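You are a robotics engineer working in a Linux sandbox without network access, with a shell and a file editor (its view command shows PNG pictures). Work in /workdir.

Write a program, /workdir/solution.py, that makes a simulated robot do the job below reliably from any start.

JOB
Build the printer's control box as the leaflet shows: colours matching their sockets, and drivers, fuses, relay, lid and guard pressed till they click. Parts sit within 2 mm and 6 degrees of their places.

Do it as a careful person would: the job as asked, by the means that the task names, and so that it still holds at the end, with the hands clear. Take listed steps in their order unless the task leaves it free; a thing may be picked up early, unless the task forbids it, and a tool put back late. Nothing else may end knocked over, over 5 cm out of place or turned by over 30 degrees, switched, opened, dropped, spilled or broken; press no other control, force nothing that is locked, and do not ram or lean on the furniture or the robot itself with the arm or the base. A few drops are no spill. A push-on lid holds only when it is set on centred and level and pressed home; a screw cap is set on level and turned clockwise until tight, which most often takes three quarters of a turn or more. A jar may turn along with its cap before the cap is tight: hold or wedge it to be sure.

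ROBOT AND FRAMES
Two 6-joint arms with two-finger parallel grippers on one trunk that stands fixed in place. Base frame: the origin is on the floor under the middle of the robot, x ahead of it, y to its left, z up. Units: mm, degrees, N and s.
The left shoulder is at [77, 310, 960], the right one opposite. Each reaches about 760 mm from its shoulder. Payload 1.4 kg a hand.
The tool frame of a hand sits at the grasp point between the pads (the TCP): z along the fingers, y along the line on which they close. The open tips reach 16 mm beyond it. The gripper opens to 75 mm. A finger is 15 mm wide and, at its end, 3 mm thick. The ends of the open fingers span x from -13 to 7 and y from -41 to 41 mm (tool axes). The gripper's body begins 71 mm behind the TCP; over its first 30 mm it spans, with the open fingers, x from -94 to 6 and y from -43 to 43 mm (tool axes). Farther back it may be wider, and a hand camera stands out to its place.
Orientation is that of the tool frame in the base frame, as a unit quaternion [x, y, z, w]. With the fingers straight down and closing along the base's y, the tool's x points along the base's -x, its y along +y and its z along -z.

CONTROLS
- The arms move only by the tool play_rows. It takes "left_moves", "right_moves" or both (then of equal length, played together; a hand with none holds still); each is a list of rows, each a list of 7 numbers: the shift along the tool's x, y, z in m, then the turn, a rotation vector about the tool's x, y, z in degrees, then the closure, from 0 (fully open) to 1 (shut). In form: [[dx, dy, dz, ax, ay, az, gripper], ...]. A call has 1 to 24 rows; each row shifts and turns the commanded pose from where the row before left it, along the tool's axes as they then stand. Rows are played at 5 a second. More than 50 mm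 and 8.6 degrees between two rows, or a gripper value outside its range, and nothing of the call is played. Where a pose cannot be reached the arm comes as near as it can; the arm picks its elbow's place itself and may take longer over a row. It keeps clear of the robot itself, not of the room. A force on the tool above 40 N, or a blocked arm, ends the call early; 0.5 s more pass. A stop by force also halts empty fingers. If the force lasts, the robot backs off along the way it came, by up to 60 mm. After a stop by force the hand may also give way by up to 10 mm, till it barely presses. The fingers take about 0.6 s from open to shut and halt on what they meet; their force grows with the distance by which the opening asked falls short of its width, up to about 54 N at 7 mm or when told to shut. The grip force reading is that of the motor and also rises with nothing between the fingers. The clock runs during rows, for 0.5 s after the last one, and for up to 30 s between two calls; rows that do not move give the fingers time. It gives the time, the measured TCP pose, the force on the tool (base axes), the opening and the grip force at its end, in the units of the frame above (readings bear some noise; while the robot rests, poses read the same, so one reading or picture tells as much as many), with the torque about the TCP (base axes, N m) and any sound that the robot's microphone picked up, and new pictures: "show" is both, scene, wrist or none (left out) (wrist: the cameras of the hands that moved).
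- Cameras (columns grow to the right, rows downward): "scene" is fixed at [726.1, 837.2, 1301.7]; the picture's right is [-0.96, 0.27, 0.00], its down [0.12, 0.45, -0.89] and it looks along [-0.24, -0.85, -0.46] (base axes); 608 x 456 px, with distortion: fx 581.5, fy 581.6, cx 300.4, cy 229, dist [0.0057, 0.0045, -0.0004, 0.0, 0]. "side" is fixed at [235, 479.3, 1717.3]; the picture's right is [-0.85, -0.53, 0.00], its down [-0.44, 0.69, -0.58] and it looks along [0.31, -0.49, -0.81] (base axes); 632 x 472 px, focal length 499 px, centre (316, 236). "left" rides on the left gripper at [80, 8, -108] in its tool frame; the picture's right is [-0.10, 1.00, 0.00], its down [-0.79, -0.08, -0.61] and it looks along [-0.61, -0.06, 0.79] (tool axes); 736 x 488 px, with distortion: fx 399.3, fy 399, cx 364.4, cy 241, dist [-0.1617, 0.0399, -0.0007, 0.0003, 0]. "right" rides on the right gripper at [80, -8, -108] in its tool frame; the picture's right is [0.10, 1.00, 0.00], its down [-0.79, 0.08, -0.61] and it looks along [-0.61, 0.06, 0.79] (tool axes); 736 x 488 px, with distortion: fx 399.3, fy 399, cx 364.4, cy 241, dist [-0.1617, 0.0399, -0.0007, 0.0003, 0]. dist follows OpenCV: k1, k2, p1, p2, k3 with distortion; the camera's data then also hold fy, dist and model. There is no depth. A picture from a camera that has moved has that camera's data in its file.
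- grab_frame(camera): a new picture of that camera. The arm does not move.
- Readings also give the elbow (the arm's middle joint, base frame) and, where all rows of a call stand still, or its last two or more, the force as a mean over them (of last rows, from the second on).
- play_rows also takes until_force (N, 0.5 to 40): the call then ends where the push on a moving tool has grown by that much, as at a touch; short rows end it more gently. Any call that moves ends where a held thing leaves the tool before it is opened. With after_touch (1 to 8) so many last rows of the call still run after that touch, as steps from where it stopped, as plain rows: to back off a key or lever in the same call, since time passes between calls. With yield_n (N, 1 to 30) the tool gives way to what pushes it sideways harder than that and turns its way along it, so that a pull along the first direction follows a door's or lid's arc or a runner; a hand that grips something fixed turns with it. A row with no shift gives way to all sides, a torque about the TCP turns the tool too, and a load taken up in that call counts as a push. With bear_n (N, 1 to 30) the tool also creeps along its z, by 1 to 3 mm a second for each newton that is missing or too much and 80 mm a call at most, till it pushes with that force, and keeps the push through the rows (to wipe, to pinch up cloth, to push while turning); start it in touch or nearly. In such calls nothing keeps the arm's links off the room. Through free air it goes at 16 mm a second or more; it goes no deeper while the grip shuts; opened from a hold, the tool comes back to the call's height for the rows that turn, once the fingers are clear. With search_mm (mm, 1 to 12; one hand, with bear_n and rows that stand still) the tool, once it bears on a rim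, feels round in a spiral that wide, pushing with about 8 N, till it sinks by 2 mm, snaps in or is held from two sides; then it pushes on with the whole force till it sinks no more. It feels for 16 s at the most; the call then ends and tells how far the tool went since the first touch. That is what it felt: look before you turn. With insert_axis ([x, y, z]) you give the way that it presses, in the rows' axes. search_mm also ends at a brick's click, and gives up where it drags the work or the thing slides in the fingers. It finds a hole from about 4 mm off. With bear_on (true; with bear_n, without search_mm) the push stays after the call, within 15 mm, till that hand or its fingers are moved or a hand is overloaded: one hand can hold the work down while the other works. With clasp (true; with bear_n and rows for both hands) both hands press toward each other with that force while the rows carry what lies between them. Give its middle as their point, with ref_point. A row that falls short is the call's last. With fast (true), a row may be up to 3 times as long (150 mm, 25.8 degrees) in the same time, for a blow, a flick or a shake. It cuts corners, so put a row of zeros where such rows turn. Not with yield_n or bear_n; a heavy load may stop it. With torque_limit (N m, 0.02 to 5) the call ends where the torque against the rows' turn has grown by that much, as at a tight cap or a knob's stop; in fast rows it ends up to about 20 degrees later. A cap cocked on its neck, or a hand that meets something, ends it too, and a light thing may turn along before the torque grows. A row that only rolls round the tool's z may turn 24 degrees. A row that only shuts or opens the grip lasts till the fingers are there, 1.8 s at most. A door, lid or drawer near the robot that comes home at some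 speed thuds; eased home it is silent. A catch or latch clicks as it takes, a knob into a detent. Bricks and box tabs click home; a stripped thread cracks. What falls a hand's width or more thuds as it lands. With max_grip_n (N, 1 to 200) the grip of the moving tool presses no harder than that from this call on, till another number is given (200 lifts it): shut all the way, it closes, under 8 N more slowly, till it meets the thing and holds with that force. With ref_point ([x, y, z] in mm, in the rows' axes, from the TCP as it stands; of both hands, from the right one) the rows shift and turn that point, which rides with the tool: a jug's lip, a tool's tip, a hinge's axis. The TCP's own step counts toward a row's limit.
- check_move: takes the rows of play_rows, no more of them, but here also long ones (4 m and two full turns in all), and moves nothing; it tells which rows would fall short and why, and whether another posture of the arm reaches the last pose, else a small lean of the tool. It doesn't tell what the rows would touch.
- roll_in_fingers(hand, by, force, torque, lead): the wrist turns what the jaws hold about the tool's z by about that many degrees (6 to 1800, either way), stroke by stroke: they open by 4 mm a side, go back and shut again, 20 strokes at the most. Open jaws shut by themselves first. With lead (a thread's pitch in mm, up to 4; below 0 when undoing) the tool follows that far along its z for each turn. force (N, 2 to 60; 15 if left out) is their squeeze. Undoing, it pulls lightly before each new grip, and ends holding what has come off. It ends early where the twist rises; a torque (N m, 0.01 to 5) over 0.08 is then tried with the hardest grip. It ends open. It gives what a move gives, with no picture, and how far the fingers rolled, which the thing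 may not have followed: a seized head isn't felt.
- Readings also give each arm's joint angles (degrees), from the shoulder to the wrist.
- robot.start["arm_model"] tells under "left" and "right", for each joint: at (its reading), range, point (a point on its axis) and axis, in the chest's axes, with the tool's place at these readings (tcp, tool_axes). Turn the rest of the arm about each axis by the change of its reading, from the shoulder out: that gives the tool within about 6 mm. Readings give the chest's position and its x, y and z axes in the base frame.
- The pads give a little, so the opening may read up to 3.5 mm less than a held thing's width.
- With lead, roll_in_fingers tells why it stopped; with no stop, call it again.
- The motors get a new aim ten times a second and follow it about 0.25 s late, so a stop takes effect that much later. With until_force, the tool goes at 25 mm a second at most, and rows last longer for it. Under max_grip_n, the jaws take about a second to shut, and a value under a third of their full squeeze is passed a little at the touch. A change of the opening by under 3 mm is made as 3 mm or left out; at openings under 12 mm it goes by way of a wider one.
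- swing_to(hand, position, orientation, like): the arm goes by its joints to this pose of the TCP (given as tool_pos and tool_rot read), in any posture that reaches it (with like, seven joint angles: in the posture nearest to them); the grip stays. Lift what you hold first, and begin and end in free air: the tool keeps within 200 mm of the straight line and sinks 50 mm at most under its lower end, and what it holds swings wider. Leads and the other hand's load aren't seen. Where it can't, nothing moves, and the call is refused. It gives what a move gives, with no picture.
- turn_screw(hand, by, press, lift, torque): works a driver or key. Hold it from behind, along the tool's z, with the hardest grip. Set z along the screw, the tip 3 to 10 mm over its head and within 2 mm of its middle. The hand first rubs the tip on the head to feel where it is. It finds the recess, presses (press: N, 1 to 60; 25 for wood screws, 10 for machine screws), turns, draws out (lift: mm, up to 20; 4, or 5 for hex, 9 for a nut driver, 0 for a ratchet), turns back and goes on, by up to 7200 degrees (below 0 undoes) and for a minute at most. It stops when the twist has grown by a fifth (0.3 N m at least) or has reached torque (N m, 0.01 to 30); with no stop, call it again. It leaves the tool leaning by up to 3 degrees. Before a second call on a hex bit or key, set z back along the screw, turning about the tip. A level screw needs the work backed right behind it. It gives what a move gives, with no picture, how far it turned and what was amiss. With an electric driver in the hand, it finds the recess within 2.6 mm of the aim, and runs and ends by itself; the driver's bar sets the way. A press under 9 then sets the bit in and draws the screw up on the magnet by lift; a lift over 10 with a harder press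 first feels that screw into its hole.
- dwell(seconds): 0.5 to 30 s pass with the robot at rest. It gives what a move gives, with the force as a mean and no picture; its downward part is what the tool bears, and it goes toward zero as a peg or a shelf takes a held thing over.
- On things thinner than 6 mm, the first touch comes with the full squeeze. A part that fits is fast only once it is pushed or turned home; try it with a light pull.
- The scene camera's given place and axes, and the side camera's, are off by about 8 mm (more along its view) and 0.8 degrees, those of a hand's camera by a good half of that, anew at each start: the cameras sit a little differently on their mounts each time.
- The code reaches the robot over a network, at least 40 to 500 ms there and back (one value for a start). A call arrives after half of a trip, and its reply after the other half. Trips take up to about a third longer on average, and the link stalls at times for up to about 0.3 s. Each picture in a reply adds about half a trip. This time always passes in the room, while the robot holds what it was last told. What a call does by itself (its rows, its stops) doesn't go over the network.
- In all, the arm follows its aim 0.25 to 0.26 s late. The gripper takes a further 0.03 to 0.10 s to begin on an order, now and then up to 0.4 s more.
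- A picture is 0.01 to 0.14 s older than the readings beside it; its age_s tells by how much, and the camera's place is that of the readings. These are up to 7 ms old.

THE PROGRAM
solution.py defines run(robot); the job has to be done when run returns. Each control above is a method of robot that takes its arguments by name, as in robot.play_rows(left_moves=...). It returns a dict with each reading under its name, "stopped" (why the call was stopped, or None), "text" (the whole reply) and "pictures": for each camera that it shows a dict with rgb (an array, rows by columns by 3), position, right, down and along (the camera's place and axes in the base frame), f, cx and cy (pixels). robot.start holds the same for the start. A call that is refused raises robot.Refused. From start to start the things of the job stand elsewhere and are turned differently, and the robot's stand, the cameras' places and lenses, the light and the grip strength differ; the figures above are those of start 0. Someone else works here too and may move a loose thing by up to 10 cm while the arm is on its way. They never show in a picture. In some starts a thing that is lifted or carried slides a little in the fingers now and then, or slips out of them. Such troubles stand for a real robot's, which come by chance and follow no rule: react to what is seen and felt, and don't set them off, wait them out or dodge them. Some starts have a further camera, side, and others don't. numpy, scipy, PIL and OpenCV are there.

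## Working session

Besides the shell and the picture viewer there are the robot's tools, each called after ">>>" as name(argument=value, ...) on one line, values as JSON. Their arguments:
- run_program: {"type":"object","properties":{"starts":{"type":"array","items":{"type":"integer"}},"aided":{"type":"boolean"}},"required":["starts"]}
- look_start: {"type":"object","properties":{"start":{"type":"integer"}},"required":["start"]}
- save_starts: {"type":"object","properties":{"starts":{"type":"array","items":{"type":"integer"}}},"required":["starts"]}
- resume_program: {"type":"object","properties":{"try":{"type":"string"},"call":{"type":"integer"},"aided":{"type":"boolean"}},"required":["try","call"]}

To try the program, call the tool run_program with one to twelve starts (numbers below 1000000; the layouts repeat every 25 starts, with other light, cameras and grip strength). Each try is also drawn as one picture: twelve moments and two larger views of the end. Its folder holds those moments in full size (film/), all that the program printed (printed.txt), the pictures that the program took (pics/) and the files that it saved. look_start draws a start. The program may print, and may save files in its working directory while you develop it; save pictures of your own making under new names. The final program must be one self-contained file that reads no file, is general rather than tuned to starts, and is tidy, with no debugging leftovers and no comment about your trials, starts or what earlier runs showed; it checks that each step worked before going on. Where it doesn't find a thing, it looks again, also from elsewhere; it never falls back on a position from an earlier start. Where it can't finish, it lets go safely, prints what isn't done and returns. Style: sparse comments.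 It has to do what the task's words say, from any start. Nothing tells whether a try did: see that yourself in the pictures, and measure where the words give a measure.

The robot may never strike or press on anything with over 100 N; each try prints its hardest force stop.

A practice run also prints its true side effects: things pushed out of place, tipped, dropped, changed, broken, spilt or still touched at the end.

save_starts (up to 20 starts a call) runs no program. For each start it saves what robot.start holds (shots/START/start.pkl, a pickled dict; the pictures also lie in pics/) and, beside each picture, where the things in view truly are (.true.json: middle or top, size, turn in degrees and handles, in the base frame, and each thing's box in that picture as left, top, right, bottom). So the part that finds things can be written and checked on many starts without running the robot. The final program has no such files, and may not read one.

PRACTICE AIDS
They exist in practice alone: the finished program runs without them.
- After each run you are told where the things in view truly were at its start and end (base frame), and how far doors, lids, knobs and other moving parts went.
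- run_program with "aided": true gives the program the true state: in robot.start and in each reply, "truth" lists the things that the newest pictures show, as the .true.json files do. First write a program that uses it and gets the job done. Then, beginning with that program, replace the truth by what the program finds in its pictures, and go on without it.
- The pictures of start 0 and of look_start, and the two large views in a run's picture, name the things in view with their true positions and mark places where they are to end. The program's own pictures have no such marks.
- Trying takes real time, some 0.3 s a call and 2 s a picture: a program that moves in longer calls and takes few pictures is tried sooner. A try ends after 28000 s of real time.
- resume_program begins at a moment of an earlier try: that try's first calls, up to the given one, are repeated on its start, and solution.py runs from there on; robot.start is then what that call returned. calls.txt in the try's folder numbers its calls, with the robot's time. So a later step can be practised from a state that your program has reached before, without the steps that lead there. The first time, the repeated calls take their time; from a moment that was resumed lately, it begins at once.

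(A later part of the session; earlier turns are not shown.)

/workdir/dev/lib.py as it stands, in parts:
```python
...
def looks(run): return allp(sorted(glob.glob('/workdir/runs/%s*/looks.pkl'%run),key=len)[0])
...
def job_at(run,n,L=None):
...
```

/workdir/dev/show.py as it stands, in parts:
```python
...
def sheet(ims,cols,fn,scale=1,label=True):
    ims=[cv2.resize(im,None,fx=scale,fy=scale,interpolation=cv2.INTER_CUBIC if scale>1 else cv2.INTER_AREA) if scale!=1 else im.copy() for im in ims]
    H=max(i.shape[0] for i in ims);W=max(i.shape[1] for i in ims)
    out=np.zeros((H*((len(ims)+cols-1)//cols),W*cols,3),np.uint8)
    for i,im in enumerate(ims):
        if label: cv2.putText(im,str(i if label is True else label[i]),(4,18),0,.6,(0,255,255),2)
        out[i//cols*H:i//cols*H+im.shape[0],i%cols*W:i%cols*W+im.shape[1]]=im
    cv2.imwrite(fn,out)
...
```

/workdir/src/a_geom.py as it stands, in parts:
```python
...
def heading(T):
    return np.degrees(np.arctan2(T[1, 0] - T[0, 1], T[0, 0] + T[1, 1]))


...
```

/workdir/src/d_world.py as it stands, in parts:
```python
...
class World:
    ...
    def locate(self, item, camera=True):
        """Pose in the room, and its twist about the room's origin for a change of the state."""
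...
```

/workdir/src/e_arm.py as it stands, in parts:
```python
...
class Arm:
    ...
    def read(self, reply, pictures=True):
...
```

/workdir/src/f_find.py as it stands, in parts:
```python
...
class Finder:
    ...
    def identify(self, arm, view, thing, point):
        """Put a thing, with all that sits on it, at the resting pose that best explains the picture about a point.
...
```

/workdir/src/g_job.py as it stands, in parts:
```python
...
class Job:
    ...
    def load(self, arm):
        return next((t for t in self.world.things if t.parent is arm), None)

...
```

```bash
cd /workdir && cat src/e_arm.py; cat dev/hooks.py dev/lib.py dev/sm.py dev/pr.py dev/lk.py dev/ed.py
```

```text
# ---------------------------------------------------------------- moving a soft arm

class Trouble(Exception):
    pass


class Arm:
    """q holds the joint angles as read and cmd as commanded; goals are true poses of the tool."""
    STIFFNESS = np.radians([80, 80, 80, 14, 10, 10])

    def __init__(self, robot, name):
        self.robot, self.name, self.kin = robot, name, Kinematics(robot.start, name)
        self.world = self.slot = self.seen_at = self.last = None
        self.lash, self.closure, self.q, self.clicked = 0., 0., self.kin.q0, False
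        self.drag = np.zeros((2, 6))
        self.shapes = {}
        self.read(robot.start, False)
        self.view = View(robot.start['pictures'][name])
        self.mount = inv(self.kin.tool(self.q)) @ self.view.given
        self.cmd = self.q

    def shape(self):
        opening = round(self.width * 2) / 2
        if opening not in self.shapes:
            self.shapes[opening] = hand_model(opening)
        return self.shapes[opening]

    def read(self, reply, pictures=True):
        picture = reply.get('pictures', {}).get(self.name) if pictures else None
        self.view = View(picture) if picture else None
        key = self.name + '_'
        if self.view:
            T = self.view.given @ inv(self.mount)
        else:
            T = pose(reply[key + 'tool_pos'], Rotation.from_quat(reply[key + 'tool_rot']).as_matrix())
        q = self.kin.joints(T)
        self.lash, self.q = np.clip(self.lash + (q[0] - self.q[0]) / .2, -1, 1), q
        self.width = reply[key + 'grip_width']
        self.force = np.array(reply.get(key + 'mean force', reply[key + 'ft_force']), float)
        self.clicked |= any(line.startswith('heard') and ('snap' in line or 'click' in line)
                            for line in reply['text'].split('\n'))

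    def sync(self, q=None):
        """Make the commanded pose known again by giving it outright."""
        q = self.q if q is None else q
        T = self.kin.tool(q)
        reply = self.robot.swing_to(hand=self.name, position=T[:3, 3].tolist(), like=np.insert(q, 2, 0).tolist(),
                                    orientation=Rotation.from_matrix(T[:3, :3]).as_quat().tolist())
        self.cmd = q
        self.read(reply)

    def play(self, commands, still=0, show=False, closure=None, **options):
        """Command these joint angles, one set a row."""
        self.closure = self.closure if closure is None else closure
        path = [self.cmd]
        for q in commands:
            step = inv(self.kin.tool(path[-1])) @ self.kin.tool(q)
            count = int(max(np.linalg.norm(step[:3, 3]) / 45, angle(step) / 7.8)) + 1
            path += list(np.linspace(path[-1], q, count + 1)[1:])
        path = np.array(path + [path[-1]] * still)
        T = self.kin.tool(path)
        steps = untwist(inv(T[:-1]) @ T[1:]) * np.repeat([.001, 180 / np.pi], 3)
        rows = np.c_[np.where(np.abs(steps) < 1e-9, 0, steps), np.full(len(steps), self.closure)].tolist()
        for i in range(0, len(rows), 24):
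            last = dict(show='wrist') if show and i + 24 >= len(rows) else {}
            reply = self.robot.play_rows(**{self.name + '_moves': rows[i:i + 24]}, **options, **last)
            self.read(reply)
            if reply['stopped'] or 'out of reach' in reply['text']:
                self.sync()
                raise Trouble('the %s arm was stopped: %s' % (self.name, reply['stopped'] or 'out of reach'))
        self.cmd = path[-1]

    def look(self, *things, also=()):
        """Track these things in a fresh picture; those in also only serve as landmarks."""
        if self.view is None:
            self.play([], 1, show=True)
        self.last, self.view = self.view, None
        self.world.age(self)
        for thing in also:
            self.world.track(self, self.last, thing, False)
        return [self.world.track(self, self.last, thing) for thing in things]

    def tool(self):
        return self.world.where(self)

    def solve(self, T, straightest=1):
        """The joint readings at which the tool is truly at T."""
        true = q = self.kin.joints(T, straightest)
        for _ in range(2):
            q = true - self.world.error(self, q)
        return q

    def friction(self, q, way):
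        """How far the command has to lead each joint to keep it moving that way."""
        w = xf(self.kin.tool(q), self.kin.wrist) - self.kin.base
        band = np.array([.4, .55 - .2 * way[1] + .0026 * np.hypot(w[0], w[1]), .95, .9, .9, .9])
        return way * (band + np.where(way > 0, *self.drag))

    def follow(self, qs, show=False, still=3, closure=None, **options):
        """Lead the joints along these readings against their friction, then let them rest."""
        qs = np.array([self.q, *qs])
        ahead = np.arange(len(qs) - 1)
        commands = []
        for i in ahead:
            rest = qs[min(i + 5, len(qs) - 1)] - qs[max(min(i, len(qs) - 6), 0)]
            commands.append(qs[i + 1] + self.friction(qs[i + 1], np.sign(rest) * (np.abs(rest) > .12)))
        self.play(commands + [commands[-1]] * still + [qs[-1]], 1, show, closure, **options)

    def line(self, A, B):
        """Readings along a straight line, as far as the arm reaches."""
        return self.solve(between(A, B, np.linspace(0, 1, 16)), 12)

    def glide(self, qs, speed=28, **options):
        """Pass through these readings at about speed mm a row, easing in and out."""
        qs = np.vstack([self.q, qs])
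        T = self.kin.tool(qs)
        steps = untwist(inv(T[:-1]) @ T[1:]).reshape(-1, 2, 3)
        ends = np.cumsum([0, *(np.linalg.norm(steps, axis=2) * [1, 260]).max(1) + 1e-6])
        left, marks = 0., []
        while left < ends[-1] - .2 or not marks:
            marks.insert(0, ends[-1] - left)
            left += min(speed, 1 + .9 * left, 6 + .5 * (ends[-1] - left))
        self.follow(np.array([np.interp(marks, ends, q) for q in qs.T]).T, **options)

    def move(self, goal, **options):
        self.glide(self.line(self.tool(), goal), **options)

    def rise(self, height, **options):
        self.move(raised(self.tool(), height), speed=8, **options)

    def nudge(self, dq, show=False):
        """Pulse the joints on by dq and learn their friction from how far they got."""
        q, way = self.q, np.sign(dq)
        rows = 2 if np.abs(dq).max() < .6 else 4
        self.play([q + dq + self.friction(q, way)] * rows + [q + dq], 1, show)
        short = np.clip((dq - (self.q - q)) * way, -.4, .4)
        stuck = np.abs(self.q - q) < .03
        for side, moved in enumerate((way > 0, way < 0)):
            self.drag[side] += moved * np.where(stuck, np.maximum(.6 * short, .1), .5 * short)
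        self.drag = np.clip(self.drag, -.6, .8)

    def creep(self, goal, point, mm, degrees, rise=0., tries=14):
        """Bring a point of the tool within mm (x, y, height) of its place at goal, or rise mm above it.

        With a rise, it aims so that lowering the shoulder alone sets the point on its place, and it ends
        if the point gets there by itself. x and y are along and across the fingers' plane.
        """
        self.drag *= .6
        if self.kin.slack(self.solve(goal)) < -4:
            raise Trouble('a pose is out of reach')
        for attempt in range(tries + 1):
            T = self.tool()
            level = np.c_[np.cross(goal[:3, 1], UP), goal[:3, 1], UP].T
            A = np.kron(np.eye(2), level @ T[:3, :3]) @ adjoint(pose(-point))
            J = A @ self.kin.jacobian(self.q + self.world.error(self, self.q))
            miss = np.r_[level @ (xf(goal, point) - xf(T, point)), level @ rotvec(goal[:3, :3] @ T[:3, :3].T)]
            W = np.eye(6)
            if rise:
                if miss[2] > -.7:
                    return False
                W[:2, 2] = -J[:2, 1] / J[2, 1]
            miss = W @ miss + rise * np.eye(6)[2]
            scale = 1 / np.r_[mm, np.radians(degrees)] / (1 + max(0, attempt - 6) * .12)
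            J, miss = scale[:, None] * (W @ J), scale * miss
            if np.abs(miss).max() < 1 or attempt == tries:
                return np.abs(miss).max() < 1
            best, caution = (np.inf, None), .004 if attempt < 6 else .02
            for chosen in itertools.product((0, 1), repeat=6):
                K = J * chosen
                noise = (K * K).sum(0)
                dq = np.linalg.solve(K.T @ K + np.diag(caution * noise + .01), K.T @ miss)
                cost = ((miss - K @ dq) ** 2).sum() + noise @ (.06 ** 2 + caution * dq ** 2)
                if any(chosen) and cost < best[0]:
                    best = cost, dq
            self.nudge(best[1] * min(1, 2.5 / np.abs(best[1]).max()))

    def grip(self, opening, force=None, show=False):
        options = {} if force is None else dict(max_grip_n=force)
        self.play([], 5 if force else 3, show, 1 - opening / 75, **options)

    def sink(self, mm):
        """Lower the hand by the shoulder alone."""
        dq = np.eye(6)[1] * mm / -(self.tool()[2, :3] @ self.kin.jacobian(self.q)[:3, 1])
        self.play([self.q + self.friction(self.q, np.sign(dq)) + dq * share for share in (.3, .6, 1, 1)], 2)

    def touch_down(self):
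        """Lower the hand till it, or what it holds, meets something."""
        down = np.r_[-.004 * self.kin.tool(self.cmd)[2, :3], 0, 0, 0, self.closure].tolist()
        for _ in range(5):
            reply = self.robot.play_rows(**{self.name + '_moves': [down] * 15}, until_force=5)
            self.read(reply)
            if reply['stopped'] or 'touch' in reply['text']:
                break
        self.sync()

    def press(self, force, point):
        """Lead the joints so that a point of the tool pushes straight down with this force."""
        J = self.tool()[:3, :3] @ (adjoint(pose(-point)) @ self.kin.jacobian(self.q))[:3]
        way = np.sign(np.linalg.lstsq(self.kin.jacobian(self.q), np.r_[-self.tool()[2, :3], 0, 0, 0], rcond=None)[0])
        lead = -J[2] * force * (180 / np.pi / 1000) / self.STIFFNESS
        goal = self.q + lead + .7 * self.friction(self.q, way * [0, 1, 1, 1, 0, 0])
        self.play([(self.cmd + goal) / 2, goal], 3)

    def relax(self, **options):
        self.play([(self.cmd + self.q) / 2, self.q], 2, **options)
import pickle, time
np.set_printoptions(precision=2, suppress=True, linewidth=190)
LOOKS=[];VERB=[1];CUR={}
_match=World.match
def match(self,view,model,T,S,others,slack=5):
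    f=_match(self,view,model,T,S,others,slack);CUR.setdefault('fits',[]).append(f);return f
World.match=match
_track=World.track
def track(self,arm,view,thing,widen=True):
    CUR['fits']=[];r=_track(self,arm,view,thing,widen)
    if widen or r is False and thing.colour!=SLATE: (CUR['log'].append if CUR.get('inlook') else lambda t:LOG('      +',t))('%s %s'%(thing.name,'-' if r is None else ('' if r else 'NO ')+'/'.join('%.2f,s%.0f'%(f.score,f.surprise) for f in CUR['fits'] if f is not None and f.seen)+' n%d'%CUR['fits'][0].seen))
    return r
World.track=track
_look=Arm.look
def look(self,*things,also=()):
    CUR['log']=[];CUR['inlook']=1;r=_look(self,*things,also=also);CUR['inlook']=0;w=self.world
    things=(*things,*[t.base for t in things if t.parent is self and t.base])
    items=[(t.model,w.relative(self,t)[0]) for t in (*things,*also) if w.known(t)]
    others=[s for s in w.screens(self) if not any(s[0] is m and np.allclose(s[1],T) for m,T in items)]
    n=len(LOOKS);LOOKS.append(1)
    cv2.imwrite('look%03d.jpg'%n,draw(self.last,items,1.5,[40,20,824,532],others=others),[1,88])
    with open('looks.pkl','ab') as fh: pickle.dump(dict(n=n,hand=self.name,q=self.q,width=self.width,pic=CUR.get('pic'+self.name),x=w.x.copy(),P=w.P.astype('f4'),call=self.robot.__dict__.get('n',0),cam=w.locate(self)[0],tool=self.tool(),things={t.name:(w.where(t),getattr(t.parent,'name',None)) for t in w.things if w.known(t)}),fh)
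    if VERB[0]: LOG('  look%03d'%n,self.name[0],'; '.join(CUR['log']))
    return r
Arm.look=look
_read=Arm.read
def read(self,reply,pictures=True):
    _read(self,reply,pictures);CUR['t']=reply['time'];CUR['reply']=reply
    if 'truth' in reply: CUR['truth']=reply['truth']
    if self.view is not None: CUR['pic'+self.name]=reply['pictures'][self.name]
    extra=[l for l in reply['text'].split('\n') if not l.startswith(('left_','right_','chest','time','left joints','right joints','truth'))]
    if extra and pictures: LOG('   >>',extra)
Arm.read=read
_f=[]
def LOG(*a):
    with open('log.txt','a') as fh: print('%6.1f'%CUR.get('t',0),*a,file=fh)

def err(A,B): return untwist(inv(A)@B)*[1,1,1,57.3,57.3,57.3]
def wrapm(cls,name,fn):
    old=getattr(cls,name)
    def new(self,*a,**k):
        t=CUR.get('t',0);c=time.process_time();r=old(self,*a,**k);CUR['dt']=CUR.get('t',0)-t;CUR['cpu']=time.process_time()-c;fn(self,r,*a,**k);return r
    setattr(cls,name,new)
_nudge=Arm.nudge
def nudge(self,dq,show=False):
    q=self.q;d=self.drag.copy();_nudge(self,dq,show);CUR['nn']=CUR.get('nn',0)+1
    with open('nudges.pkl','ab') as fh: pickle.dump((self.name,q,dq,self.q-q,d,self.force,CUR['nn']),fh)
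Arm.nudge=nudge
def _cr(s,r,*a,**k): LOG('  creep',r,CUR.get('nn',0));CUR['nn']=0
wrapm(Arm,'creep',_cr)
def _pl(s,r,part,places,*a,**k):
    if r is None: LOG('PLAN',part.name,None,len(places),'cpu %.1f'%CUR['cpu']);return
    A=s.world.where(part)@r.grasp;B=r.place@r.grasp;CUR['seat']=None
    LOG('PLAN',part.name,r.arm.name,'w',r.width,'tilt %.0f %.0f'%(tilt_of(A),tilt_of(B)),r.arm.solve(A).round(),r.arm.solve(B).round(),'to',r.place[:3,3].round(),'yaw %.0f up %.2f'%(heading(r.place),r.place[2,2]),'cpu %.1f'%CUR['cpu'])
wrapm(Job,'plan',_pl)
wrapm(Job,'take',lambda s,r,part,plan:LOG(' took',part.name,plan.arm.width,err(inv(plan.grasp),s.in_hand(part))))
wrapm(Job,'set_down',lambda s,r,part:LOG(' set',part.name,err(part.plan.place,s.world.where(part))))
_gap=Job.gap
def gap(s,part,seat): CUR['gap']=(s,part,seat);return _gap(s,part,seat)
Job.gap=gap
def G(): return err(np.eye(4),_gap(*CUR['gap']))
wrapm(Job,'line_up',lambda s,r,part,seat,off:LOG(' lined',part.name,off,G()))
wrapm(Arm,'sink',lambda s,r,mm:LOG('  sink',G()[:3] if 'gap' in CUR else '',s.force))
wrapm(Arm,'press',lambda s,r,f,p:LOG('  press',f,'%.2f'%(G()[2]+GIVE*f),G()[:2],s.force))

import sys, types, io
class _Counter:
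    def __init__(s,robot): s.r=robot;s.n=0;s.start=robot.start;s.Refused=robot.Refused
    def __getattr__(s,k):
        f=getattr(s.r,k)
        def g(**a): s.n+=1;return f(**a)
        return g
def save_state(job,tag):
    sys.modules[__name__]=types.SimpleNamespace(**globals())
    class P(pickle.Pickler):
        def persistent_id(s,o): return 'robot' if o is job.robot else 'view' if isinstance(o,View) else None
    with open('state_%03d_%s.pkl'%(job.robot.n,tag.replace(' ','')),'wb') as fh: P(fh).dump(job)
def load_state(fn,robot):
    class U(pickle.Unpickler):
        def persistent_load(s,p): return robot if p=='robot' else None
        def find_class(s,m,n): return globals()[n] if m.startswith('<') else super().find_class(m,n)
    return U(open(fn,'rb')).load()

def _id(s,r,arm,view,thing,point):
    b=s.best;LOG('  ident',thing.name,point.round(),None if r is None else 'lead %.0f'%r,'' if b is None else '%.2f c%.2f n%d s%.0f'%(b.score,b.colours,b.seen,b.surprise),'' if thing.T is None else 'yaw %.0f up %s'%(heading(thing.T),thing.T[2,:3].round(1)),'cpu %.1f'%CUR['cpu'])
wrapm(Finder,'identify',_id)
wrapm(Finder,'find_tray',lambda s,r,a,v,t:r and LOG('  tray',t.T[:3,3].round(),round(heading(t.T))))
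wrapm(Job,'is_home',lambda s,r,arm,part,seat:LOG('HOME' if r else 'NOT HOME',part.name,G()))
wrapm(Job,'search',lambda s,r,near:CUR['dt'] and LOG('SEARCHED %.0fs cpu %.0f'%(CUR['dt'],CUR['cpu'])))
_install=Job.install
def install(s,part): save_state(s,part.name);_install(s,part)
Job.install=install
_recover=Job.recover
def recover(s,t): LOG('TROUBLE',t);return _recover(s,t)
Job.recover=recover
_run=run
def run(robot):
    if not RESUME: _run(_Counter(robot));print('t',CUR['t']);return
    robot=_Counter(robot);robot.n=int(RESUME.split('state_')[1][:3]);job=refresh(load_state(RESUME,robot))
    def build(job):
        while job.todo: job.install(job.todo[0]);job.todo.pop(0)
    cls=Job;cls.build=build;cls.__init__=lambda *a:None;cls.__new__=lambda *a:job
    if 'before' in globals(): before(job)
    _run(robot);print('t',CUR['t'])
def refresh(job):
    r=types.SimpleNamespace(start=pickle.load(open('/workdir/shots/0/start.pkl','rb')));new=Job(r)
    for a,b in zip(job.world.things,new.world.things):
        for k,v in vars(b).items():
            if k not in('T','parent','slot','base','plan'): setattr(a,k,v)
    for k,v in vars(new).items():
        if k not in vars(job): setattr(job,k,v)
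    for a in job.arms:
        a.shapes={}
        for k,v in vars(new.left).items():
            if k not in vars(a): setattr(a,k,v)
    return job
RESUME=None
exec(open('/workdir/dev/core.py').read())
def looks(run): return allp(sorted(glob.glob('/workdir/runs/%s*/looks.pkl'%run),key=len)[0])
def err(A,B): return untwist(inv(A)@B)*[1,1,1,57.3,57.3,57.3]
class Fake: pass
def allp(fn):
    out=[];fh=open(fn,'rb')
    while 1:
        try: out.append(pickle.load(fh))
        except EOFError: return out
def job_at(run,n,L=None):
    L=L or looks(run);s=int(run.split('start')[1])%25
    r=Fake();r.start=pickle.load(open(f'/workdir/shots/{s}/start.pkl','rb'));j=Job(r);w=j.world;l=L[n]
    w.x=l['x'].copy();a=j.left if l['hand']=='left' else j.right;o=j.right if a is j.left else j.left
    o.q=o.solve(hold((270,np.sign(o.kin.base[1])*400,950),0,0));a.q=l['q'];a.width=l['width'];a.seen_at=a.q
    a.lash=min((-1,0,1),key=lambda k:(setattr(a,'lash',k),np.abs(w.where(a)-l['tool']).max())[1])
    a.mount=inv(l['tool'])@l['cam']@inv(twist(w.x[a.slot[25:]]))
    byname={t.name:t for t in w.things};byname.update(left=j.left,right=j.right)
    for nm,(T,p) in l['things'].items():
        t=byname[nm];t.parent=byname.get(p);t.T=T if p is None else inv(l['cam'] if p in('left','right') else l['things'][p][0])@T
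    if 'P' in l: w.P=l['P'].astype(float)
    return j,a,View(l['pic'])
import sys,glob,re
for pat in sys.argv[1:]:
  for d in sorted(glob.glob('/workdir/runs/%s*'%pat),key=lambda d:(d.split('_')[0],int(d.split('start')[1]))):
    try: L=open(d+'/log.txt').read().split('\n')
    except OSError: continue
    out=[];force=None;lined=0;nud=0;low=[]
    for l in L:
        w=l.split()
        if len(w)<2: continue
        if w[1]=='press': force=w[2]
        if w[1]=='lined': lined+=1
        if w[1]=='creep': nud+=int(w[3])
        if w[1]=='SEARCHED': out.append('S'+w[2])
        if w[1]=='set': out.append('set:'+w[2])
        if w[1]=='TROUBLE': out.append('\n     T@%s[%s]'%(w[0],' '.join(w[2:])[:60]))
        if w[1]=='NOT': out.append('NOTHOME@'+w[0])
        if w[1]=='HOME': out.append('%s%s:%s%s'%(w[2][:3],w[3] if w[2]=='driver' else '',force,'x%d'%lined if lined>1 else ''));lined=0
    print(d.split('/')[-1],'t',L[-2].split()[0],'looks',sum(' look' in l for l in L),'nudges',nud,' '.join(out))
import sys,glob,re
import numpy as np
rows=[]
for pat in sys.argv[2:]:
  for d in sorted(glob.glob('/workdir/runs/%s*'%pat)):
    cur=None
    for l in open(d+'/log.txt'):
        w=l.replace('[',' [ ').replace(']',' ] ').split()
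        if len(w)<2: continue
        if w[1]=='lined':
            name=' '.join(w[2:4]) if w[2] in('driver','red','yellow') else w[2];g=[float(x) for x in w[-7:-1]]
            cur=[name,'%s %6s h%4.1f r[%4.1f %4.1f %4.1f]'%(d.split('/')[-1].replace('start',''),w[0],g[2],*g[3:])];rows.append(cur)
        elif cur and w[1]=='sink': cur[1]+=' xy[%4.1f %4.1f] %4.1f |'%tuple(map(float,w[3:6]))
        elif cur and w[1]=='press': cur[1]+=' %4.1f'%float(w[3])
        elif cur and 'heard' in l: cur[1]+=' *'
        elif w[1] in('HOME','NOT','PLAN','TROUBLE'): cur=None
for n,t in sorted(rows,key=lambda r:r[0][:3]+(r[0][-1] if r[0][-1]=='4' else '')):
    if re.search(sys.argv[1],n): print(n[:3]+n[-1],t)
import sys,cv2,numpy as np,glob
exec(open('/workdir/dev/show.py').read())
d=glob.glob('/workdir/runs/%s*'%sys.argv[1])[0];ns=[int(a) for a in sys.argv[2].split(',')];mode=sys.argv[3] if len(sys.argv)>3 else 'f'
ims=[cv2.imread(f'{d}/look{n:03d}.jpg') for n in ns]
if mode=='c': sheet([i[250:700,340:840] for i in ims],3,'/workdir/v/a.png',label=ns)
else: sheet(ims,2 if len(ns)<5 else 3,'/workdir/v/a.png',.7 if len(ns)<5 else .5,label=ns)
import glob
def sub(k,a,b,n=1):
    fn=glob.glob('/workdir/src/%s_*.py'%k)[0] if len(k)==1 else k
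    s=open(fn).read();assert s.count(a)==n,(fn,a,s.count(a));open(fn,'w').write(s.replace(a,b))
def cut(k,a,b):
    fn=glob.glob('/workdir/src/%s_*.py'%k)[0];s=open(fn).read();i=s.index(a);j=s.index(b,i) if b else len(s);return s[i:j]
def rep(k,a,b,new): sub(k,cut(k,a,b),new)
```

```bash
cd /workdir && python dev/sm.py 026; grep -n -E "ident case|PLAN case|set case|took case|TROUBLE|SEARCHED" runs/026_start0/log.txt | head -30; ls runs/026_start0 | grep -v look
```

```text
026_start0 t 508.7 looks 48 nudges 49 S170s set:case
026_start2 t 927.4 looks 140 nudges 96 S200s set:case boa:2.5 dri1:21 dri2:15 dri3:15 dri4:11 red:15 yel:15 set:relay set:relay rel:21 lid:15 fan:2.5 gua:15
026_start4 t 1156.2 looks 136 nudges 152 S156s set:case boa:2.5 dri1:15 dri2:21 dri3:18 
     T@558.0[the left arm was stopped: stopped in row 4 (left hand): the ] dri4:15x2 red:15 yel:21 
     T@782.9[the relay is not where it was] S16s set:relay rel:21 lid:18 fan:4 gua:7
026_start5 t 565.9 looks 68 nudges 80 S123s set:case boa:3 dri1:21 dri2:21 dri3:21 NOTHOME@489.4 NOTHOME@513.0 NOTHOME@539.5 NOTHOME@565.9
026_start7 t 1070.5 looks 135 nudges 165 S174s set:case boa:2.5 dri1:15 dri2:15 
     T@456.6[the left arm was stopped: stopped in row 4 (left hand): the ] dri3:15x2 dri4:18 red:15 yel:18 set:relay set:relay rel:18 lid:15 fan:5 gua:15
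026_start8 t 1018.1 looks 131 nudges 107 S201s set:case boa:2.5 dri1:18 dri2:15 dri3:18 dri4:15 red:18 yel:15 set:relay 
     T@826.7[the relay is not where it was] S9s 
     T@856.5[the relay is not where it was] S10s 
     T@883.5[the relay is not where it was] S10s 
     T@911.3[the relay is not where it was] S9s 
     T@937.6[the relay is not where it was] S10s 
     T@964.1[the relay is not where it was] S9s 
     T@990.7[the relay is not where it was] S9s 
     T@1018.1[the relay is not where it was]
7:  34.4   ident case [579. -59. 764.] lead 112 0.61 c0.96 n439 s6 yaw 0 up [-0.  0.  1.] cpu 2.5
37: 171.8 SEARCHED 170s cpu 52
38: 171.8 PLAN case right w 3.0 tilt 24 24 [ 24.  68.  45.  57.  67. -66.] [ 41.  58.  66.  38. 105.  38.] to [465. -25. 750.] yaw -90 up 1.00 cpu 0.1
44: 217.7  took case 2.2 [-0.68  0.94 -8.72 -0.69  1.64 -0.08]
49: 238.6  set case [ 0.65 -0.16 -2.34 -0.46  0.21  0.21]
calls.txt
film
film.png
log.txt
nudges.pkl
pics
printed.txt
solution.py
state_002_board.pkl
```

```bash
cd /workdir && python dev/pr.py 'driver 4' 023 024 025 026; grep -n -A60 "lined driver 4" runs/026_start5/log.txt | cut -c1-170 | head -90
```

```text
dri4 024_1  672.3 h12.7 r[-7.4  3.2 -0.0] xy[ 0.3 -0.7]  7.8 |  5.2  4.2  3.5  3.1  1.1 * -1.7
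dri4 024_2  560.3 h16.4 r[-8.4  3.9  0.3] xy[ 0.2  0.4]  9.3 |  5.6  4.3  1.2 * -2.5
dri4 024_3  572.7 h14.1 r[-7.6  2.7 -0.1] xy[-0.3 -1.0]  5.8 |  4.8  3.8  2.1 * -0.6
dri4 024_6  484.3 h 7.0 r[-8.5  3.4  0.0] xy[-0.1 -1.2]  6.4 |  4.9  5.0  4.8  4.7  4.7
dri4 024_6  518.0 h10.9 r[-7.5  3.0  0.1] xy[-0.9 -1.0]  4.8 |  4.0  3.0  1.0 * -2.3
dri4 026_2  505.5 h11.8 r[-8.3  2.3 -0.1] xy[-0.3 -0.2]  6.6 |  3.3  2.9 * -1.3
dri4 026_4  540.4 h 9.1 r[-8.4  3.5 -0.0] xy[-0.7 -1.4]  4.6 |  4.5  4.3  3.9  3.3  2.8  1.0 -0.2
dri4 026_4  577.1 h13.3 r[-8.0  2.8  0.1] xy[-0.3 -0.7]  6.8 |  4.3  2.5 -0.2 * -3.7
dri4 026_5  469.1 h12.6 r[-7.7  3.1  0.2] xy[-1.1 -1.6]  5.0 |  4.7  4.4  4.2  4.2  3.4  3.0  2.8  1.3
dri4 026_7  528.6 h11.9 r[-8.6  2.4  0.0] xy[ 0.2  0.0]  8.0 |  4.0  2.2  1.4  0.6 * -4.6
dri4 026_8  577.5 h14.5 r[-8.4  2.6  0.2] xy[-0.4 -0.4]  5.7 |  3.0  1.6 -0.9 * -4.8
160: 469.1  lined driver 4 (0, 0) [ 0.89  1.35 12.57 -7.67  3.13  0.22]
161- 471.1   sink [-1.07 -1.63  5.02] [-0.22  0.75  1.58]
162- 472.7   press 3 4.71 [-1.05 -1.79] [0.4  0.62 6.48]
163- 474.2   press 7 4.39 [-1.08 -1.77] [ 0.76 -0.1  10.15]
164- 475.8   press 11 4.18 [-0.92 -1.95] [ 1.39 -0.84 14.02]
165- 477.4   press 15 4.16 [-1.02 -1.96] [ 1.37 -0.88 17.86]
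166- 479.0   press 18 3.35 [-1.09 -2.02] [ 0.95 -0.08 19.9 ]
167- 480.6   press 21 3.02 [-1.15 -2.25] [-0.09  1.22 23.2 ]
168- 482.1   press 24 2.81 [-1.01 -2.64] [-0.3   1.2  26.44]
169- 483.7   press 27 1.26 [-1.82 -4.45] [ 0.18  0.8  28.68]
170- 489.4   look064 l board 0.57,s0 n565; driver 4 0.58,s15 n182
171- 489.4 NOT HOME driver 4 [ 0.4   0.7   3.37 -9.71  0.97 -0.13]
172- 497.0   creep True 3
173- 498.7   sink [0.4  0.7  3.37] [-0.14 -0.26  2.91]
174- 500.3   press 4 3.85 [0.4 0.7] [-0.26  1.04  4.76]
175- 501.9   press 10 4.57 [0.4 0.7] [ 1.57 -0.02 11.93]
176- 503.5   press 16 5.29 [0.4 0.7] [ 1.34 -0.26 18.48]
177- 505.0   press 21 5.89 [0.4 0.7] [ 0.57  0.39 22.9 ]
178- 506.6   press 25 6.37 [0.4 0.7] [ 1.05  0.06 27.49]
179- 508.2   press 28 6.73 [0.4 0.7] [ 1.55  0.02 30.  ]
180- 513.0   look065 l board 0.62,s0 n426; driver 4 0.58,s16 n182
181- 513.0 NOT HOME driver 4 [  0.23   0.4    2.77 -10.73  -0.62  -0.3 ]
182- 523.5   creep True 5
183- 525.3   sink [0.23 0.4  2.77] [-1.46  1.76  3.53]
184- 526.9   press 4 3.25 [0.23 0.4 ] [ 1.39 -0.71  5.27]
185- 528.4   press 10 3.97 [0.23 0.4 ] [ 1.66 -0.88 13.08]
186- 530.0   press 16 4.69 [0.23 0.4 ] [ 0.79 -0.17 17.56]
187- 531.6   press 21 5.29 [0.23 0.4 ] [ 1.32 -0.35 23.35]
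188- 533.2   press 25 5.77 [0.23 0.4 ] [ 1.73 -0.69 27.79]
189- 534.7   press 28 6.13 [0.23 0.4 ] [ 1.82 -0.85 30.39]
190- 539.5   look066 l board 0.59,s1 n427; driver 4 0.60,s18 n181
191- 539.5 NOT HOME driver 4 [  0.15   0.27   2.47 -11.74  -0.24  -0.22]
192- 549.9   creep True 5
193- 551.7   sink [0.15 0.27 2.47] [0.13 0.03 3.37]
194- 553.3   press 4 2.95 [0.15 0.27] [0.55 0.09 4.65]
195- 554.8   press 10 3.67 [0.15 0.27] [ 1.39 -0.87 12.57]
196- 556.4   press 16 4.39 [0.15 0.27] [ 1.26 -0.66 19.79]
197- 558.0   press 21 4.99 [0.15 0.27] [ 1.29 -0.28 22.96]
198- 559.6   press 25 5.47 [0.15 0.27] [ 1.01  0.1  27.54]
199- 561.1   press 28 5.83 [0.15 0.27] [ 1.82 -0.29 30.35]
200- 565.9   look067 l board 0.61,s0 n421; driver 4 0.59,s11 n182
201- 565.9 NOT HOME driver 4 [ 0.23  0.63  3.38 -8.54 -0.67 -0.18]
```

```bash
cd /workdir && rm -f v/a.png; python dev/lk.py 026_start5 62,63,64,65,66,67 c; sed -n 150,160p runs/026_start5/log.txt | cut -c1-200; cat runs/026_start5/printed.txt | tail -5; ls runs/026_start5/film
```

```text
 437.0   creep True 2
 441.6   look060 l driver 4 0.72,s1 n105
 441.6  took driver 4 11.0 [ 0.1   0.82  0.1  -0.29 -0.17  0.03]
 447.9   look061 l driver 4 0.66,s0 n108
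 447.9       + board 0.63,s0 n539
 450.8   look062 l driver 4 0.69,s0 n107
 450.8       + board 0.55,s1/0.55,s0 n562
 468.4   creep True 11
 469.1   look063 l driver 4 0.68,s0 n107
 469.1       + board 0.57,s1 n556
 469.1  lined driver 4 (0, 0) [ 0.89  1.35 12.57 -7.67  3.13  0.22]
Stopped: the driver 4 does not go home.
Not done: driver 4, red fuse, yellow fuse, relay, lid, fan, guard
t 573.1
00_0s.png
01_32s.png
02_66s.png
03_90s.png
04_125s.png
05_161s.png
06_202s.png
07_255s.png
08_317s.png
09_394s.png
10_489s.png
11_573s.png
```

View /workdir/v/a.png

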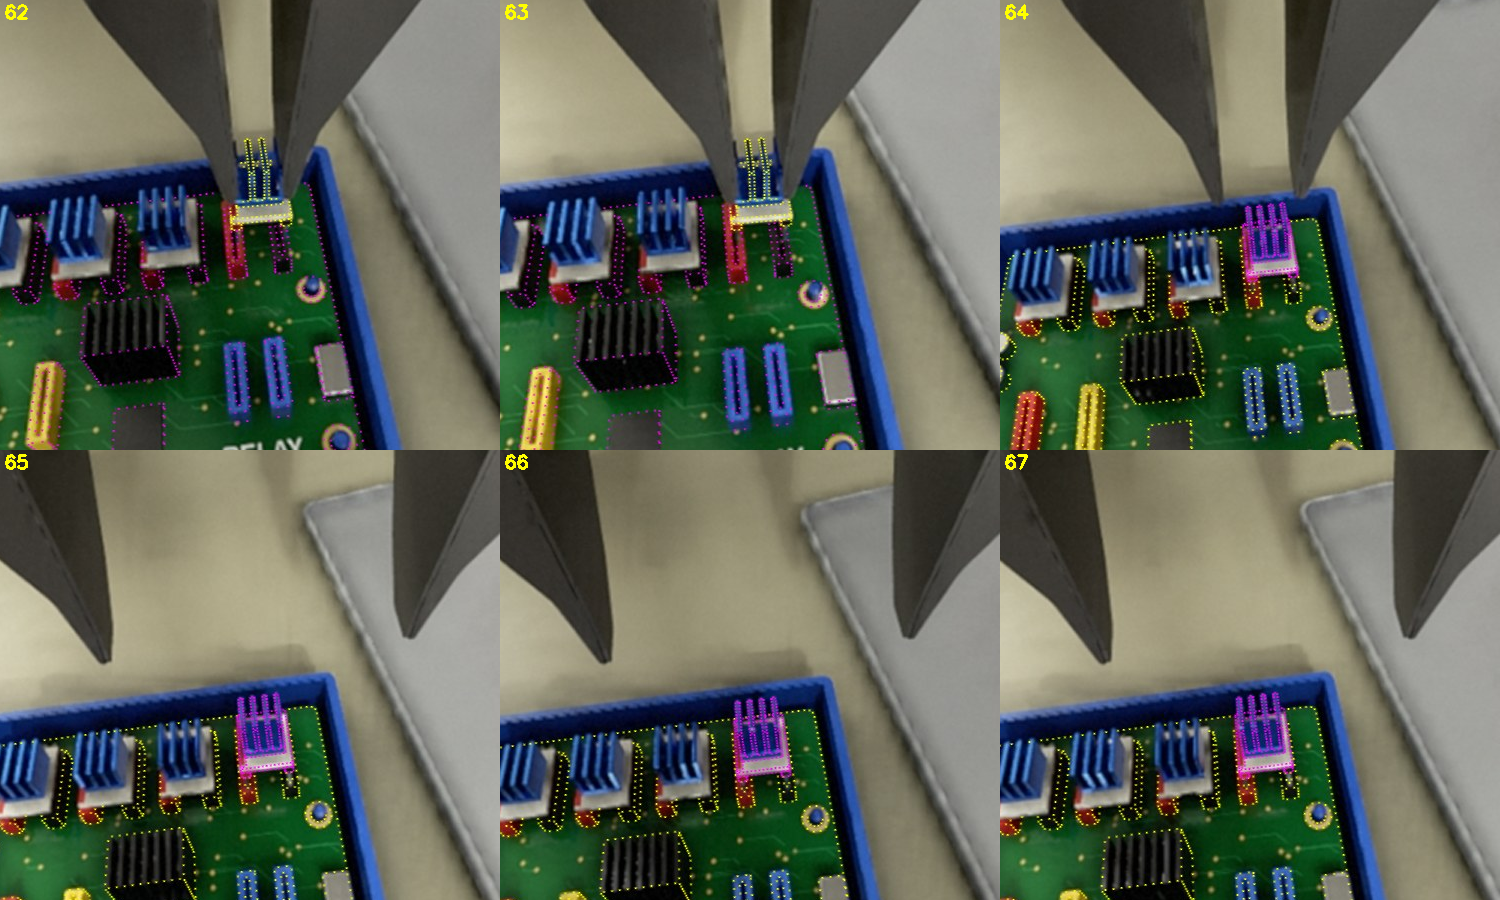

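```bash
cd /workdir && sed -n 1,12p runs/026_start0/log.txt | cut -c1-190; sed -n 37,75p runs/026_start0/log.txt | cut -c1-190; python - <<'E'
import json,glob
for f in glob.glob('/workdir/shots/0/pics/*side*.true.json'):
    d=json.load(open(f))
    for t in (d if isinstance(d,list) else d['things']):
        if 'case' in t['name'] or 'box' in t['name']: print(t)
E
```

```text
  11.1   look000 l 
  11.1   tray [547. 203. 750.] 86
  17.7   look001 l 
  17.7   ident board [525. 135. 765.] lead 430 0.71 c0.68 n910 s8 yaw -93 up [-0.  0.  1.] cpu 2.3
  30.8   look002 r 
  34.4   look003 r board NO 0.47,s10 n787
  34.4   ident case [579. -59. 764.] lead 112 0.61 c0.96 n439 s6 yaw 0 up [-0.  0.  1.] cpu 2.5
  49.0   look004 l 
  49.0   ident driver 1 [499. 230. 765.] lead 35 0.76 c0.78 n182 s0 yaw -91 up [0. 0. 1.] cpu 5.4
  57.9   look005 l 
  57.9   ident driver 2 [564. 233. 765.] lead 34 0.78 c0.76 n185 s0 yaw -90 up [ 0. -0.  1.] cpu 6.0
  67.6   look006 l 
 171.8 SEARCHED 170s cpu 52
 171.8 PLAN case right w 3.0 tilt 24 24 [ 24.  68.  45.  57.  67. -66.] [ 41.  58.  66.  38. 105.  38.] to [465. -25. 750.] yaw -90 up 1.00 cpu 0.1
 179.5   look022 r board NO 0.45,s3 n684; case 0.63,s3 n275
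 183.4   look023 r board NO 0.46,s1 n221; case 0.58,s1 n347
 186.8   look024 r board NO 0.44,s1 n195; case 0.54,s4/0.54,s3 n302
 212.7   creep False 14
 217.7   look025 r case 0.56,s18/0.56,s4 n299
 217.7  took case 2.2 [-0.68  0.94 -8.72 -0.69  1.64 -0.08]
 225.6   look026 r case 0.53,s24/0.54,s0/0.54,s0 n300
 230.9   creep True 1
 232.6   sink  [-3.19 -3.36  3.42]
 238.6   look027 r case 0.59,s14 n295
 238.6  set case [ 0.65 -0.16 -2.34 -0.46  0.21  0.21]
 238.6 PLAN board left w 20 tilt 12 12 [21. 54. 70. 40. 95. 18.] [41. 62. 52. 51. 99. 38.] to [465. -26. 760.] yaw -90 up 1.00 cpu 0.0
 252.5   look028 l board 0.75,s3 n825
 256.4   look029 l board 0.65,s6 n740
 259.7   look030 l board 0.64,s3 n593
 266.9   creep True 5
 271.8   look031 l board 0.64,s0 n593
 271.8  took board 19.4 [-0.14  0.28  0.17  0.29  0.27  0.18]
 275.8   look032 l board 0.61,s0 n593
 275.8       + case 0.59,s4 n310
 279.4   look033 l board 0.64,s0 n593
 279.4       + case 0.64,s2 n172
 282.1   look034 l board 0.65,s0 n593
 282.1       + case 0.75,s5 n283
 282.1   creep False 0
 282.1  lined board (0, 0) [-0.97 -1.1   6.86 -0.47  0.21 -0.16]
 284.1   sink [-1.2  -1.59  5.04] [-1.77  1.53  2.19]
 285.7   press 1.5 4.65 [-1.48 -1.91] [-2.97  2.5   3.01]
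 287.3   press 2.5 4.54 [-1.16 -1.67] [-1.04  0.61  4.62]
 288.9   press 3 3.90 [-1.02 -1.44] [ 1.35 -2.3   8.  ]
 290.4   press 4 3.63 [-1.03 -1.53] [ 1.28 -1.78  8.52]
 292.0   press 4 3.63 [-1.03 -1.53] [ 1.93 -2.16  8.75]
 293.6   press 4 3.63 [-1.03 -1.53] [ 1.9  -2.25  8.63]
 295.2   press 5 3.01 [-1.59 -2.16] [-0.98  0.23  8.74]
 296.8   press 5 3.09 [-1.34 -1.91] [-2.79  2.03  7.39]
 302.6   look035 l board 0.70,s2 n540
 302.6       + case 0.77,s2 n304
{'name': 'controller case', 'centre': [602.0, -50.0, 761.0], 'size': [124.0, 96.0, 22.0], 'yaw': -179.0, 'tilt': 0, 'foot_top_z': [750.0, 772.0], 'box': [273, 222, 340, 279]}
{'name': 'case fan', 'centre': [564.0, -421.0, 759.0], 'size': [40.0, 40.0, 10.0], 'yaw': -38.0, 'tilt': 0, 'foot_top_z': [754.0, 764.0], 'box': [386, 153, 391, 166]}
{'name': 'case lid', 'centre': [529.0, -210.0, 781.0], 'size': [124.0, 96.0, 55.0], 'yaw': -91.0, 'tilt': 0, 'foot_top_z': [754.0, 809.0], 'box': [338, 187, 399, 244]}
```

```bash
cd /workdir && grep -n -A42 "HOME yellow" runs/026_start8/log.txt | cut -c1-200
```

```text
242: 748.8 HOME yellow fuse [ 0.04  0.    0.02 -0.02  0.02  0.03]
243- 748.8 PLAN relay None 2 cpu 0.0
244- 748.8 PLAN relay right w 19.0 tilt 18 8 [-9. 66. 47. 47. 95. 22.] [  -0.   53.   73.   54.   82. -105.] to [ 533. -332.  765.] yaw -75 up -0.17 cpu 0.4
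245- 762.6   look094 r relay 0.60,s2 n140
246- 766.0   look095 r relay 0.52,s2/0.52,s1 n150
247- 769.2   look096 r relay 0.49,s1/0.48,s1 n145
248- 774.9   creep True 3
249- 779.8   look097 r relay 0.47,s2/0.53,s3/0.54,s1 n128
250- 779.8  took relay 18.0 [-1.38  0.14  1.36  0.1   0.14 -0.64]
251- 788.2   look098 r relay 0.48,s1/0.49,s0 n128
252- 803.8   creep True 8
253- 805.8   sink [0.04 0.   0.02] [-0.32 -0.15  1.16]
254- 812.1   look099 r relay 0.58,s1 n140
255- 812.1  set relay [-3.73 -3.59  0.52 -0.27  8.65  0.5 ]
256- 812.1 PLAN relay None 2 cpu 0.0
257- 812.1 PLAN relay right w 19.0 tilt 46 -36 [ 10.  51.  84.  38. 136.  83.] [   4.   60.   74.   37.  125. -103.] to [ 574. -397.  755.] yaw 105 up 0.99 cpu 0.9
258- 823.2   look100 r relay 0.73,s2 n54
259- 826.7   look101 r relay -
260- 826.7 TROUBLE the relay is not where it was
261- 835.8   look102 r 
262- 839.5   look103 r 
263- 839.5   ident relay [ 524. -319.  765.] lead 22 0.71 c0.90 n105 s1 yaw -77 up [ 1.  0. -0.] cpu 2.9
264- 839.5 SEARCHED 9s cpu 3
265- 839.5 PLAN relay None 2 cpu 0.0
266- 839.5 PLAN relay right w 19.0 tilt 42 -36 [  9.  49.  87.  35. 131.  82.] [   4.   60.   74.   36.  125. -103.] to [ 573. -396.  755.] yaw 105 up 0.98 cpu 1.0
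267- 849.3   look104 r relay 0.71,s1 n62
268- 853.0   look105 r relay 0.69,s1 n29
269- 856.5   look106 r relay -
270- 856.5 TROUBLE the relay is not where it was
271- 866.3   look107 r 
272- 870.2   look108 r 
273- 870.2   ident relay [ 524. -319.  765.] lead 16 0.67 c0.91 n105 s0 yaw -77 up [ 1.  0. -0.] cpu 2.8
274- 870.2 SEARCHED 10s cpu 3
275- 870.2 PLAN relay None 2 cpu 0.0
276- 870.2 PLAN relay right w 19.0 tilt 48 -39 [ 11.  50.  86.  37. 138.  85.] [ 37.  64.  67.  63. 125. -63.] to [ 467. -164.  754.] yaw 105 up 1.00 cpu 0.9
277- 879.8   look109 r relay 0.75,s1 n52
278- 883.5   look110 r relay -
279- 883.5 TROUBLE the relay is not where it was
280- 893.0   look111 r 
281- 896.8   look112 r 
282- 896.8   ident relay [ 524. -319.  765.] lead 23 0.69 c0.90 n106 s0 yaw -76 up [ 1.  0. -0.] cpu 2.8
283- 896.8 SEARCHED 10s cpu 3
284- 896.8 PLAN relay None 2 cpu 0.0
```

```bash
cd /workdir && rm -f v/a.png; python - <<'E'
exec(open('/workdir/dev/show.py').read())
import cv2
ims=[cv2.imread(f'/workdir/runs/026_start0/look{n:03d}.jpg') for n in (3,22,27)]+[cv2.imread(f'/workdir/runs/026_start8/look{n:03d}.jpg') for n in (100,101,105)]
sheet(ims,3,'/workdir/v/a.png',.55)
E
```

```text
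Traceback (most recent call last):
  File "<stdin>", line 4, in <module>
  File "<string>", line 16, in sheet
NameError: name 'np' is not defined
```

View /workdir/v/a.png

```text
The path /workdir/v/a.png does not exist. Please provide a valid path.
```

```bash
cd /workdir && rm -f v/a.png; python - <<'E'
import cv2,numpy as np
exec(open('/workdir/dev/show.py').read())
ims=[cv2.imread(f'/workdir/runs/026_start0/look{n:03d}.jpg') for n in (3,22,27)]+[cv2.imread(f'/workdir/runs/026_start8/look{n:03d}.jpg') for n in (100,101,105)]
sheet(ims,3,'/workdir/v/a.png',.55)
E
```

```text
(no output)
```

View /workdir/v/a.png

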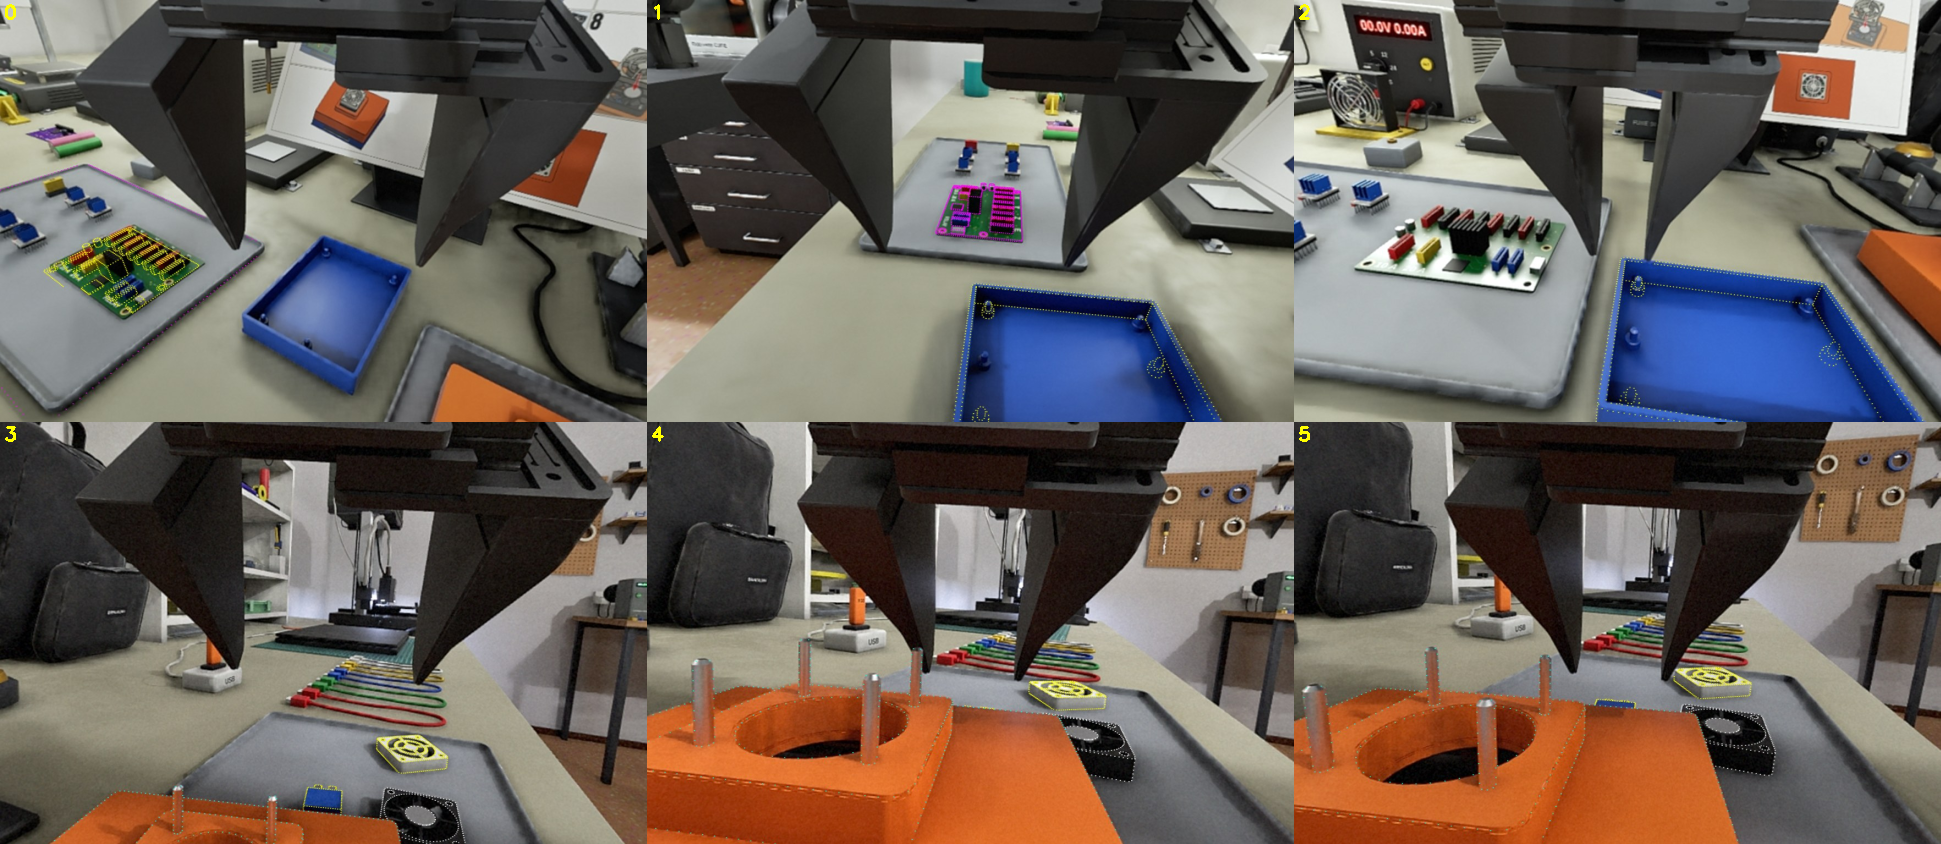

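```bash
cd /workdir && cat dev/core.py; ls runs/026_start0/*.pkl runs/026_start*/looks.pkl 2>&1 | head -20; ls runs/026_start0/pics | head -12; cat build.py; du -sh runs; df -h /workdir | tail -1
```

```text
import glob,pickle,sys,time,json
for _f in sorted(glob.glob('/workdir/src/[a-z]_*.py')): exec(compile(open(_f).read(),_f,'exec'))
np.set_printoptions(precision=2,suppress=True,linewidth=170)
exec(open('/workdir/dev/show.py').read())
runs/026_start0/looks.pkl
runs/026_start0/looks.pkl
runs/026_start0/nudges.pkl
runs/026_start0/state_002_board.pkl
runs/026_start2/looks.pkl
runs/026_start4/looks.pkl
runs/026_start5/looks.pkl
runs/026_start7/looks.pkl
runs/026_start8/looks.pkl
000_left.json
000_left.png
000_right.json
000_right.png
000_scene.json
000_scene.png
000_side.json
000_side.png
005_left.json
005_left.png
006_left.json
006_left.png
import glob,sys
src='\n\n'.join(open(f).read().rstrip('\n')+'\n' for f in sorted(glob.glob('/workdir/src/[a-z]_*.py')))
for f in sys.argv[1:]: src+='\n\n'+(f'RESUME="/workdir/{f}"\n' if f.endswith('.pkl') else open(f'/workdir/dev/{f}.py').read())
open('/workdir/solution.py','w').write(src);compile(src,'s','exec')
4.6G	runs
/dev/vda        252G  7.8G   74G  10% /
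```

```bash
cd /workdir && cat > dev/t32.py <<'E'
exec(open('/workdir/dev/lib.py').read())
L=looks('026_start0')
j,a,v=job_at('026_start0',3,L);w=j.world
import builtins
F=[]
_F=Fit
class Fit(_F):
    def __init__(s,*x,**k): _F.__init__(s,*x,**k);F.append(s)
r=j.finder.identify(a,v,j.case,np.array([579.,-59,764]))
C=w.locate(a)[0]
for f in F: print('%.2f n%d s%.0f'%(f.score,f.seen,f.surprise),getattr(f,'merit',0),(C@f.T)[:3,3],heading(C@f.T))
print(r)
E
python dev/t32.py
```

```text
0.35 n459 s18 66.9296316297902 [590.24 -54.57 747.62] 178.99417792995857
0.35 n458 s18 66.39567276618442 [590.16 -54.58 747.71] -0.9930547844480321
0.35 n459 s19 66.47985001921882 [590.16 -54.58 747.72] 179.00865966230194
0.39 n399 s0 74.43706095552999 [583.62 -68.85 746.68] 89.24606855870712
0.35 n451 s34 59.179876598967404 [593.7  -53.26 744.49] 176.830947565185
0.40 n396 s0 76.52610737222058 [583.61 -68.82 746.66] -90.77420160909405
0.29 n457 s8 39.84226901070332 [587.76 -57.96 750.42] -0.8251438652203139
0.34 n450 s36 52.06405773729233 [593.85 -53.13 744.3 ] -3.235844619478781
0.26 n443 s27 10.26624386529252 [569.16 -43.25 778.05] -91.7173184118777
0.27 n445 s28 12.635751251454204 [569.22 -43.25 777.94] 88.34790032388759
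0.36 n451 s37 60.00534144855626 [593.25 -53.47 744.77] 176.82928791140526
0.16 n375 s4 -4.7715616842022515 [597.56 -57.22 742.83] -174.7530688418187
None
```

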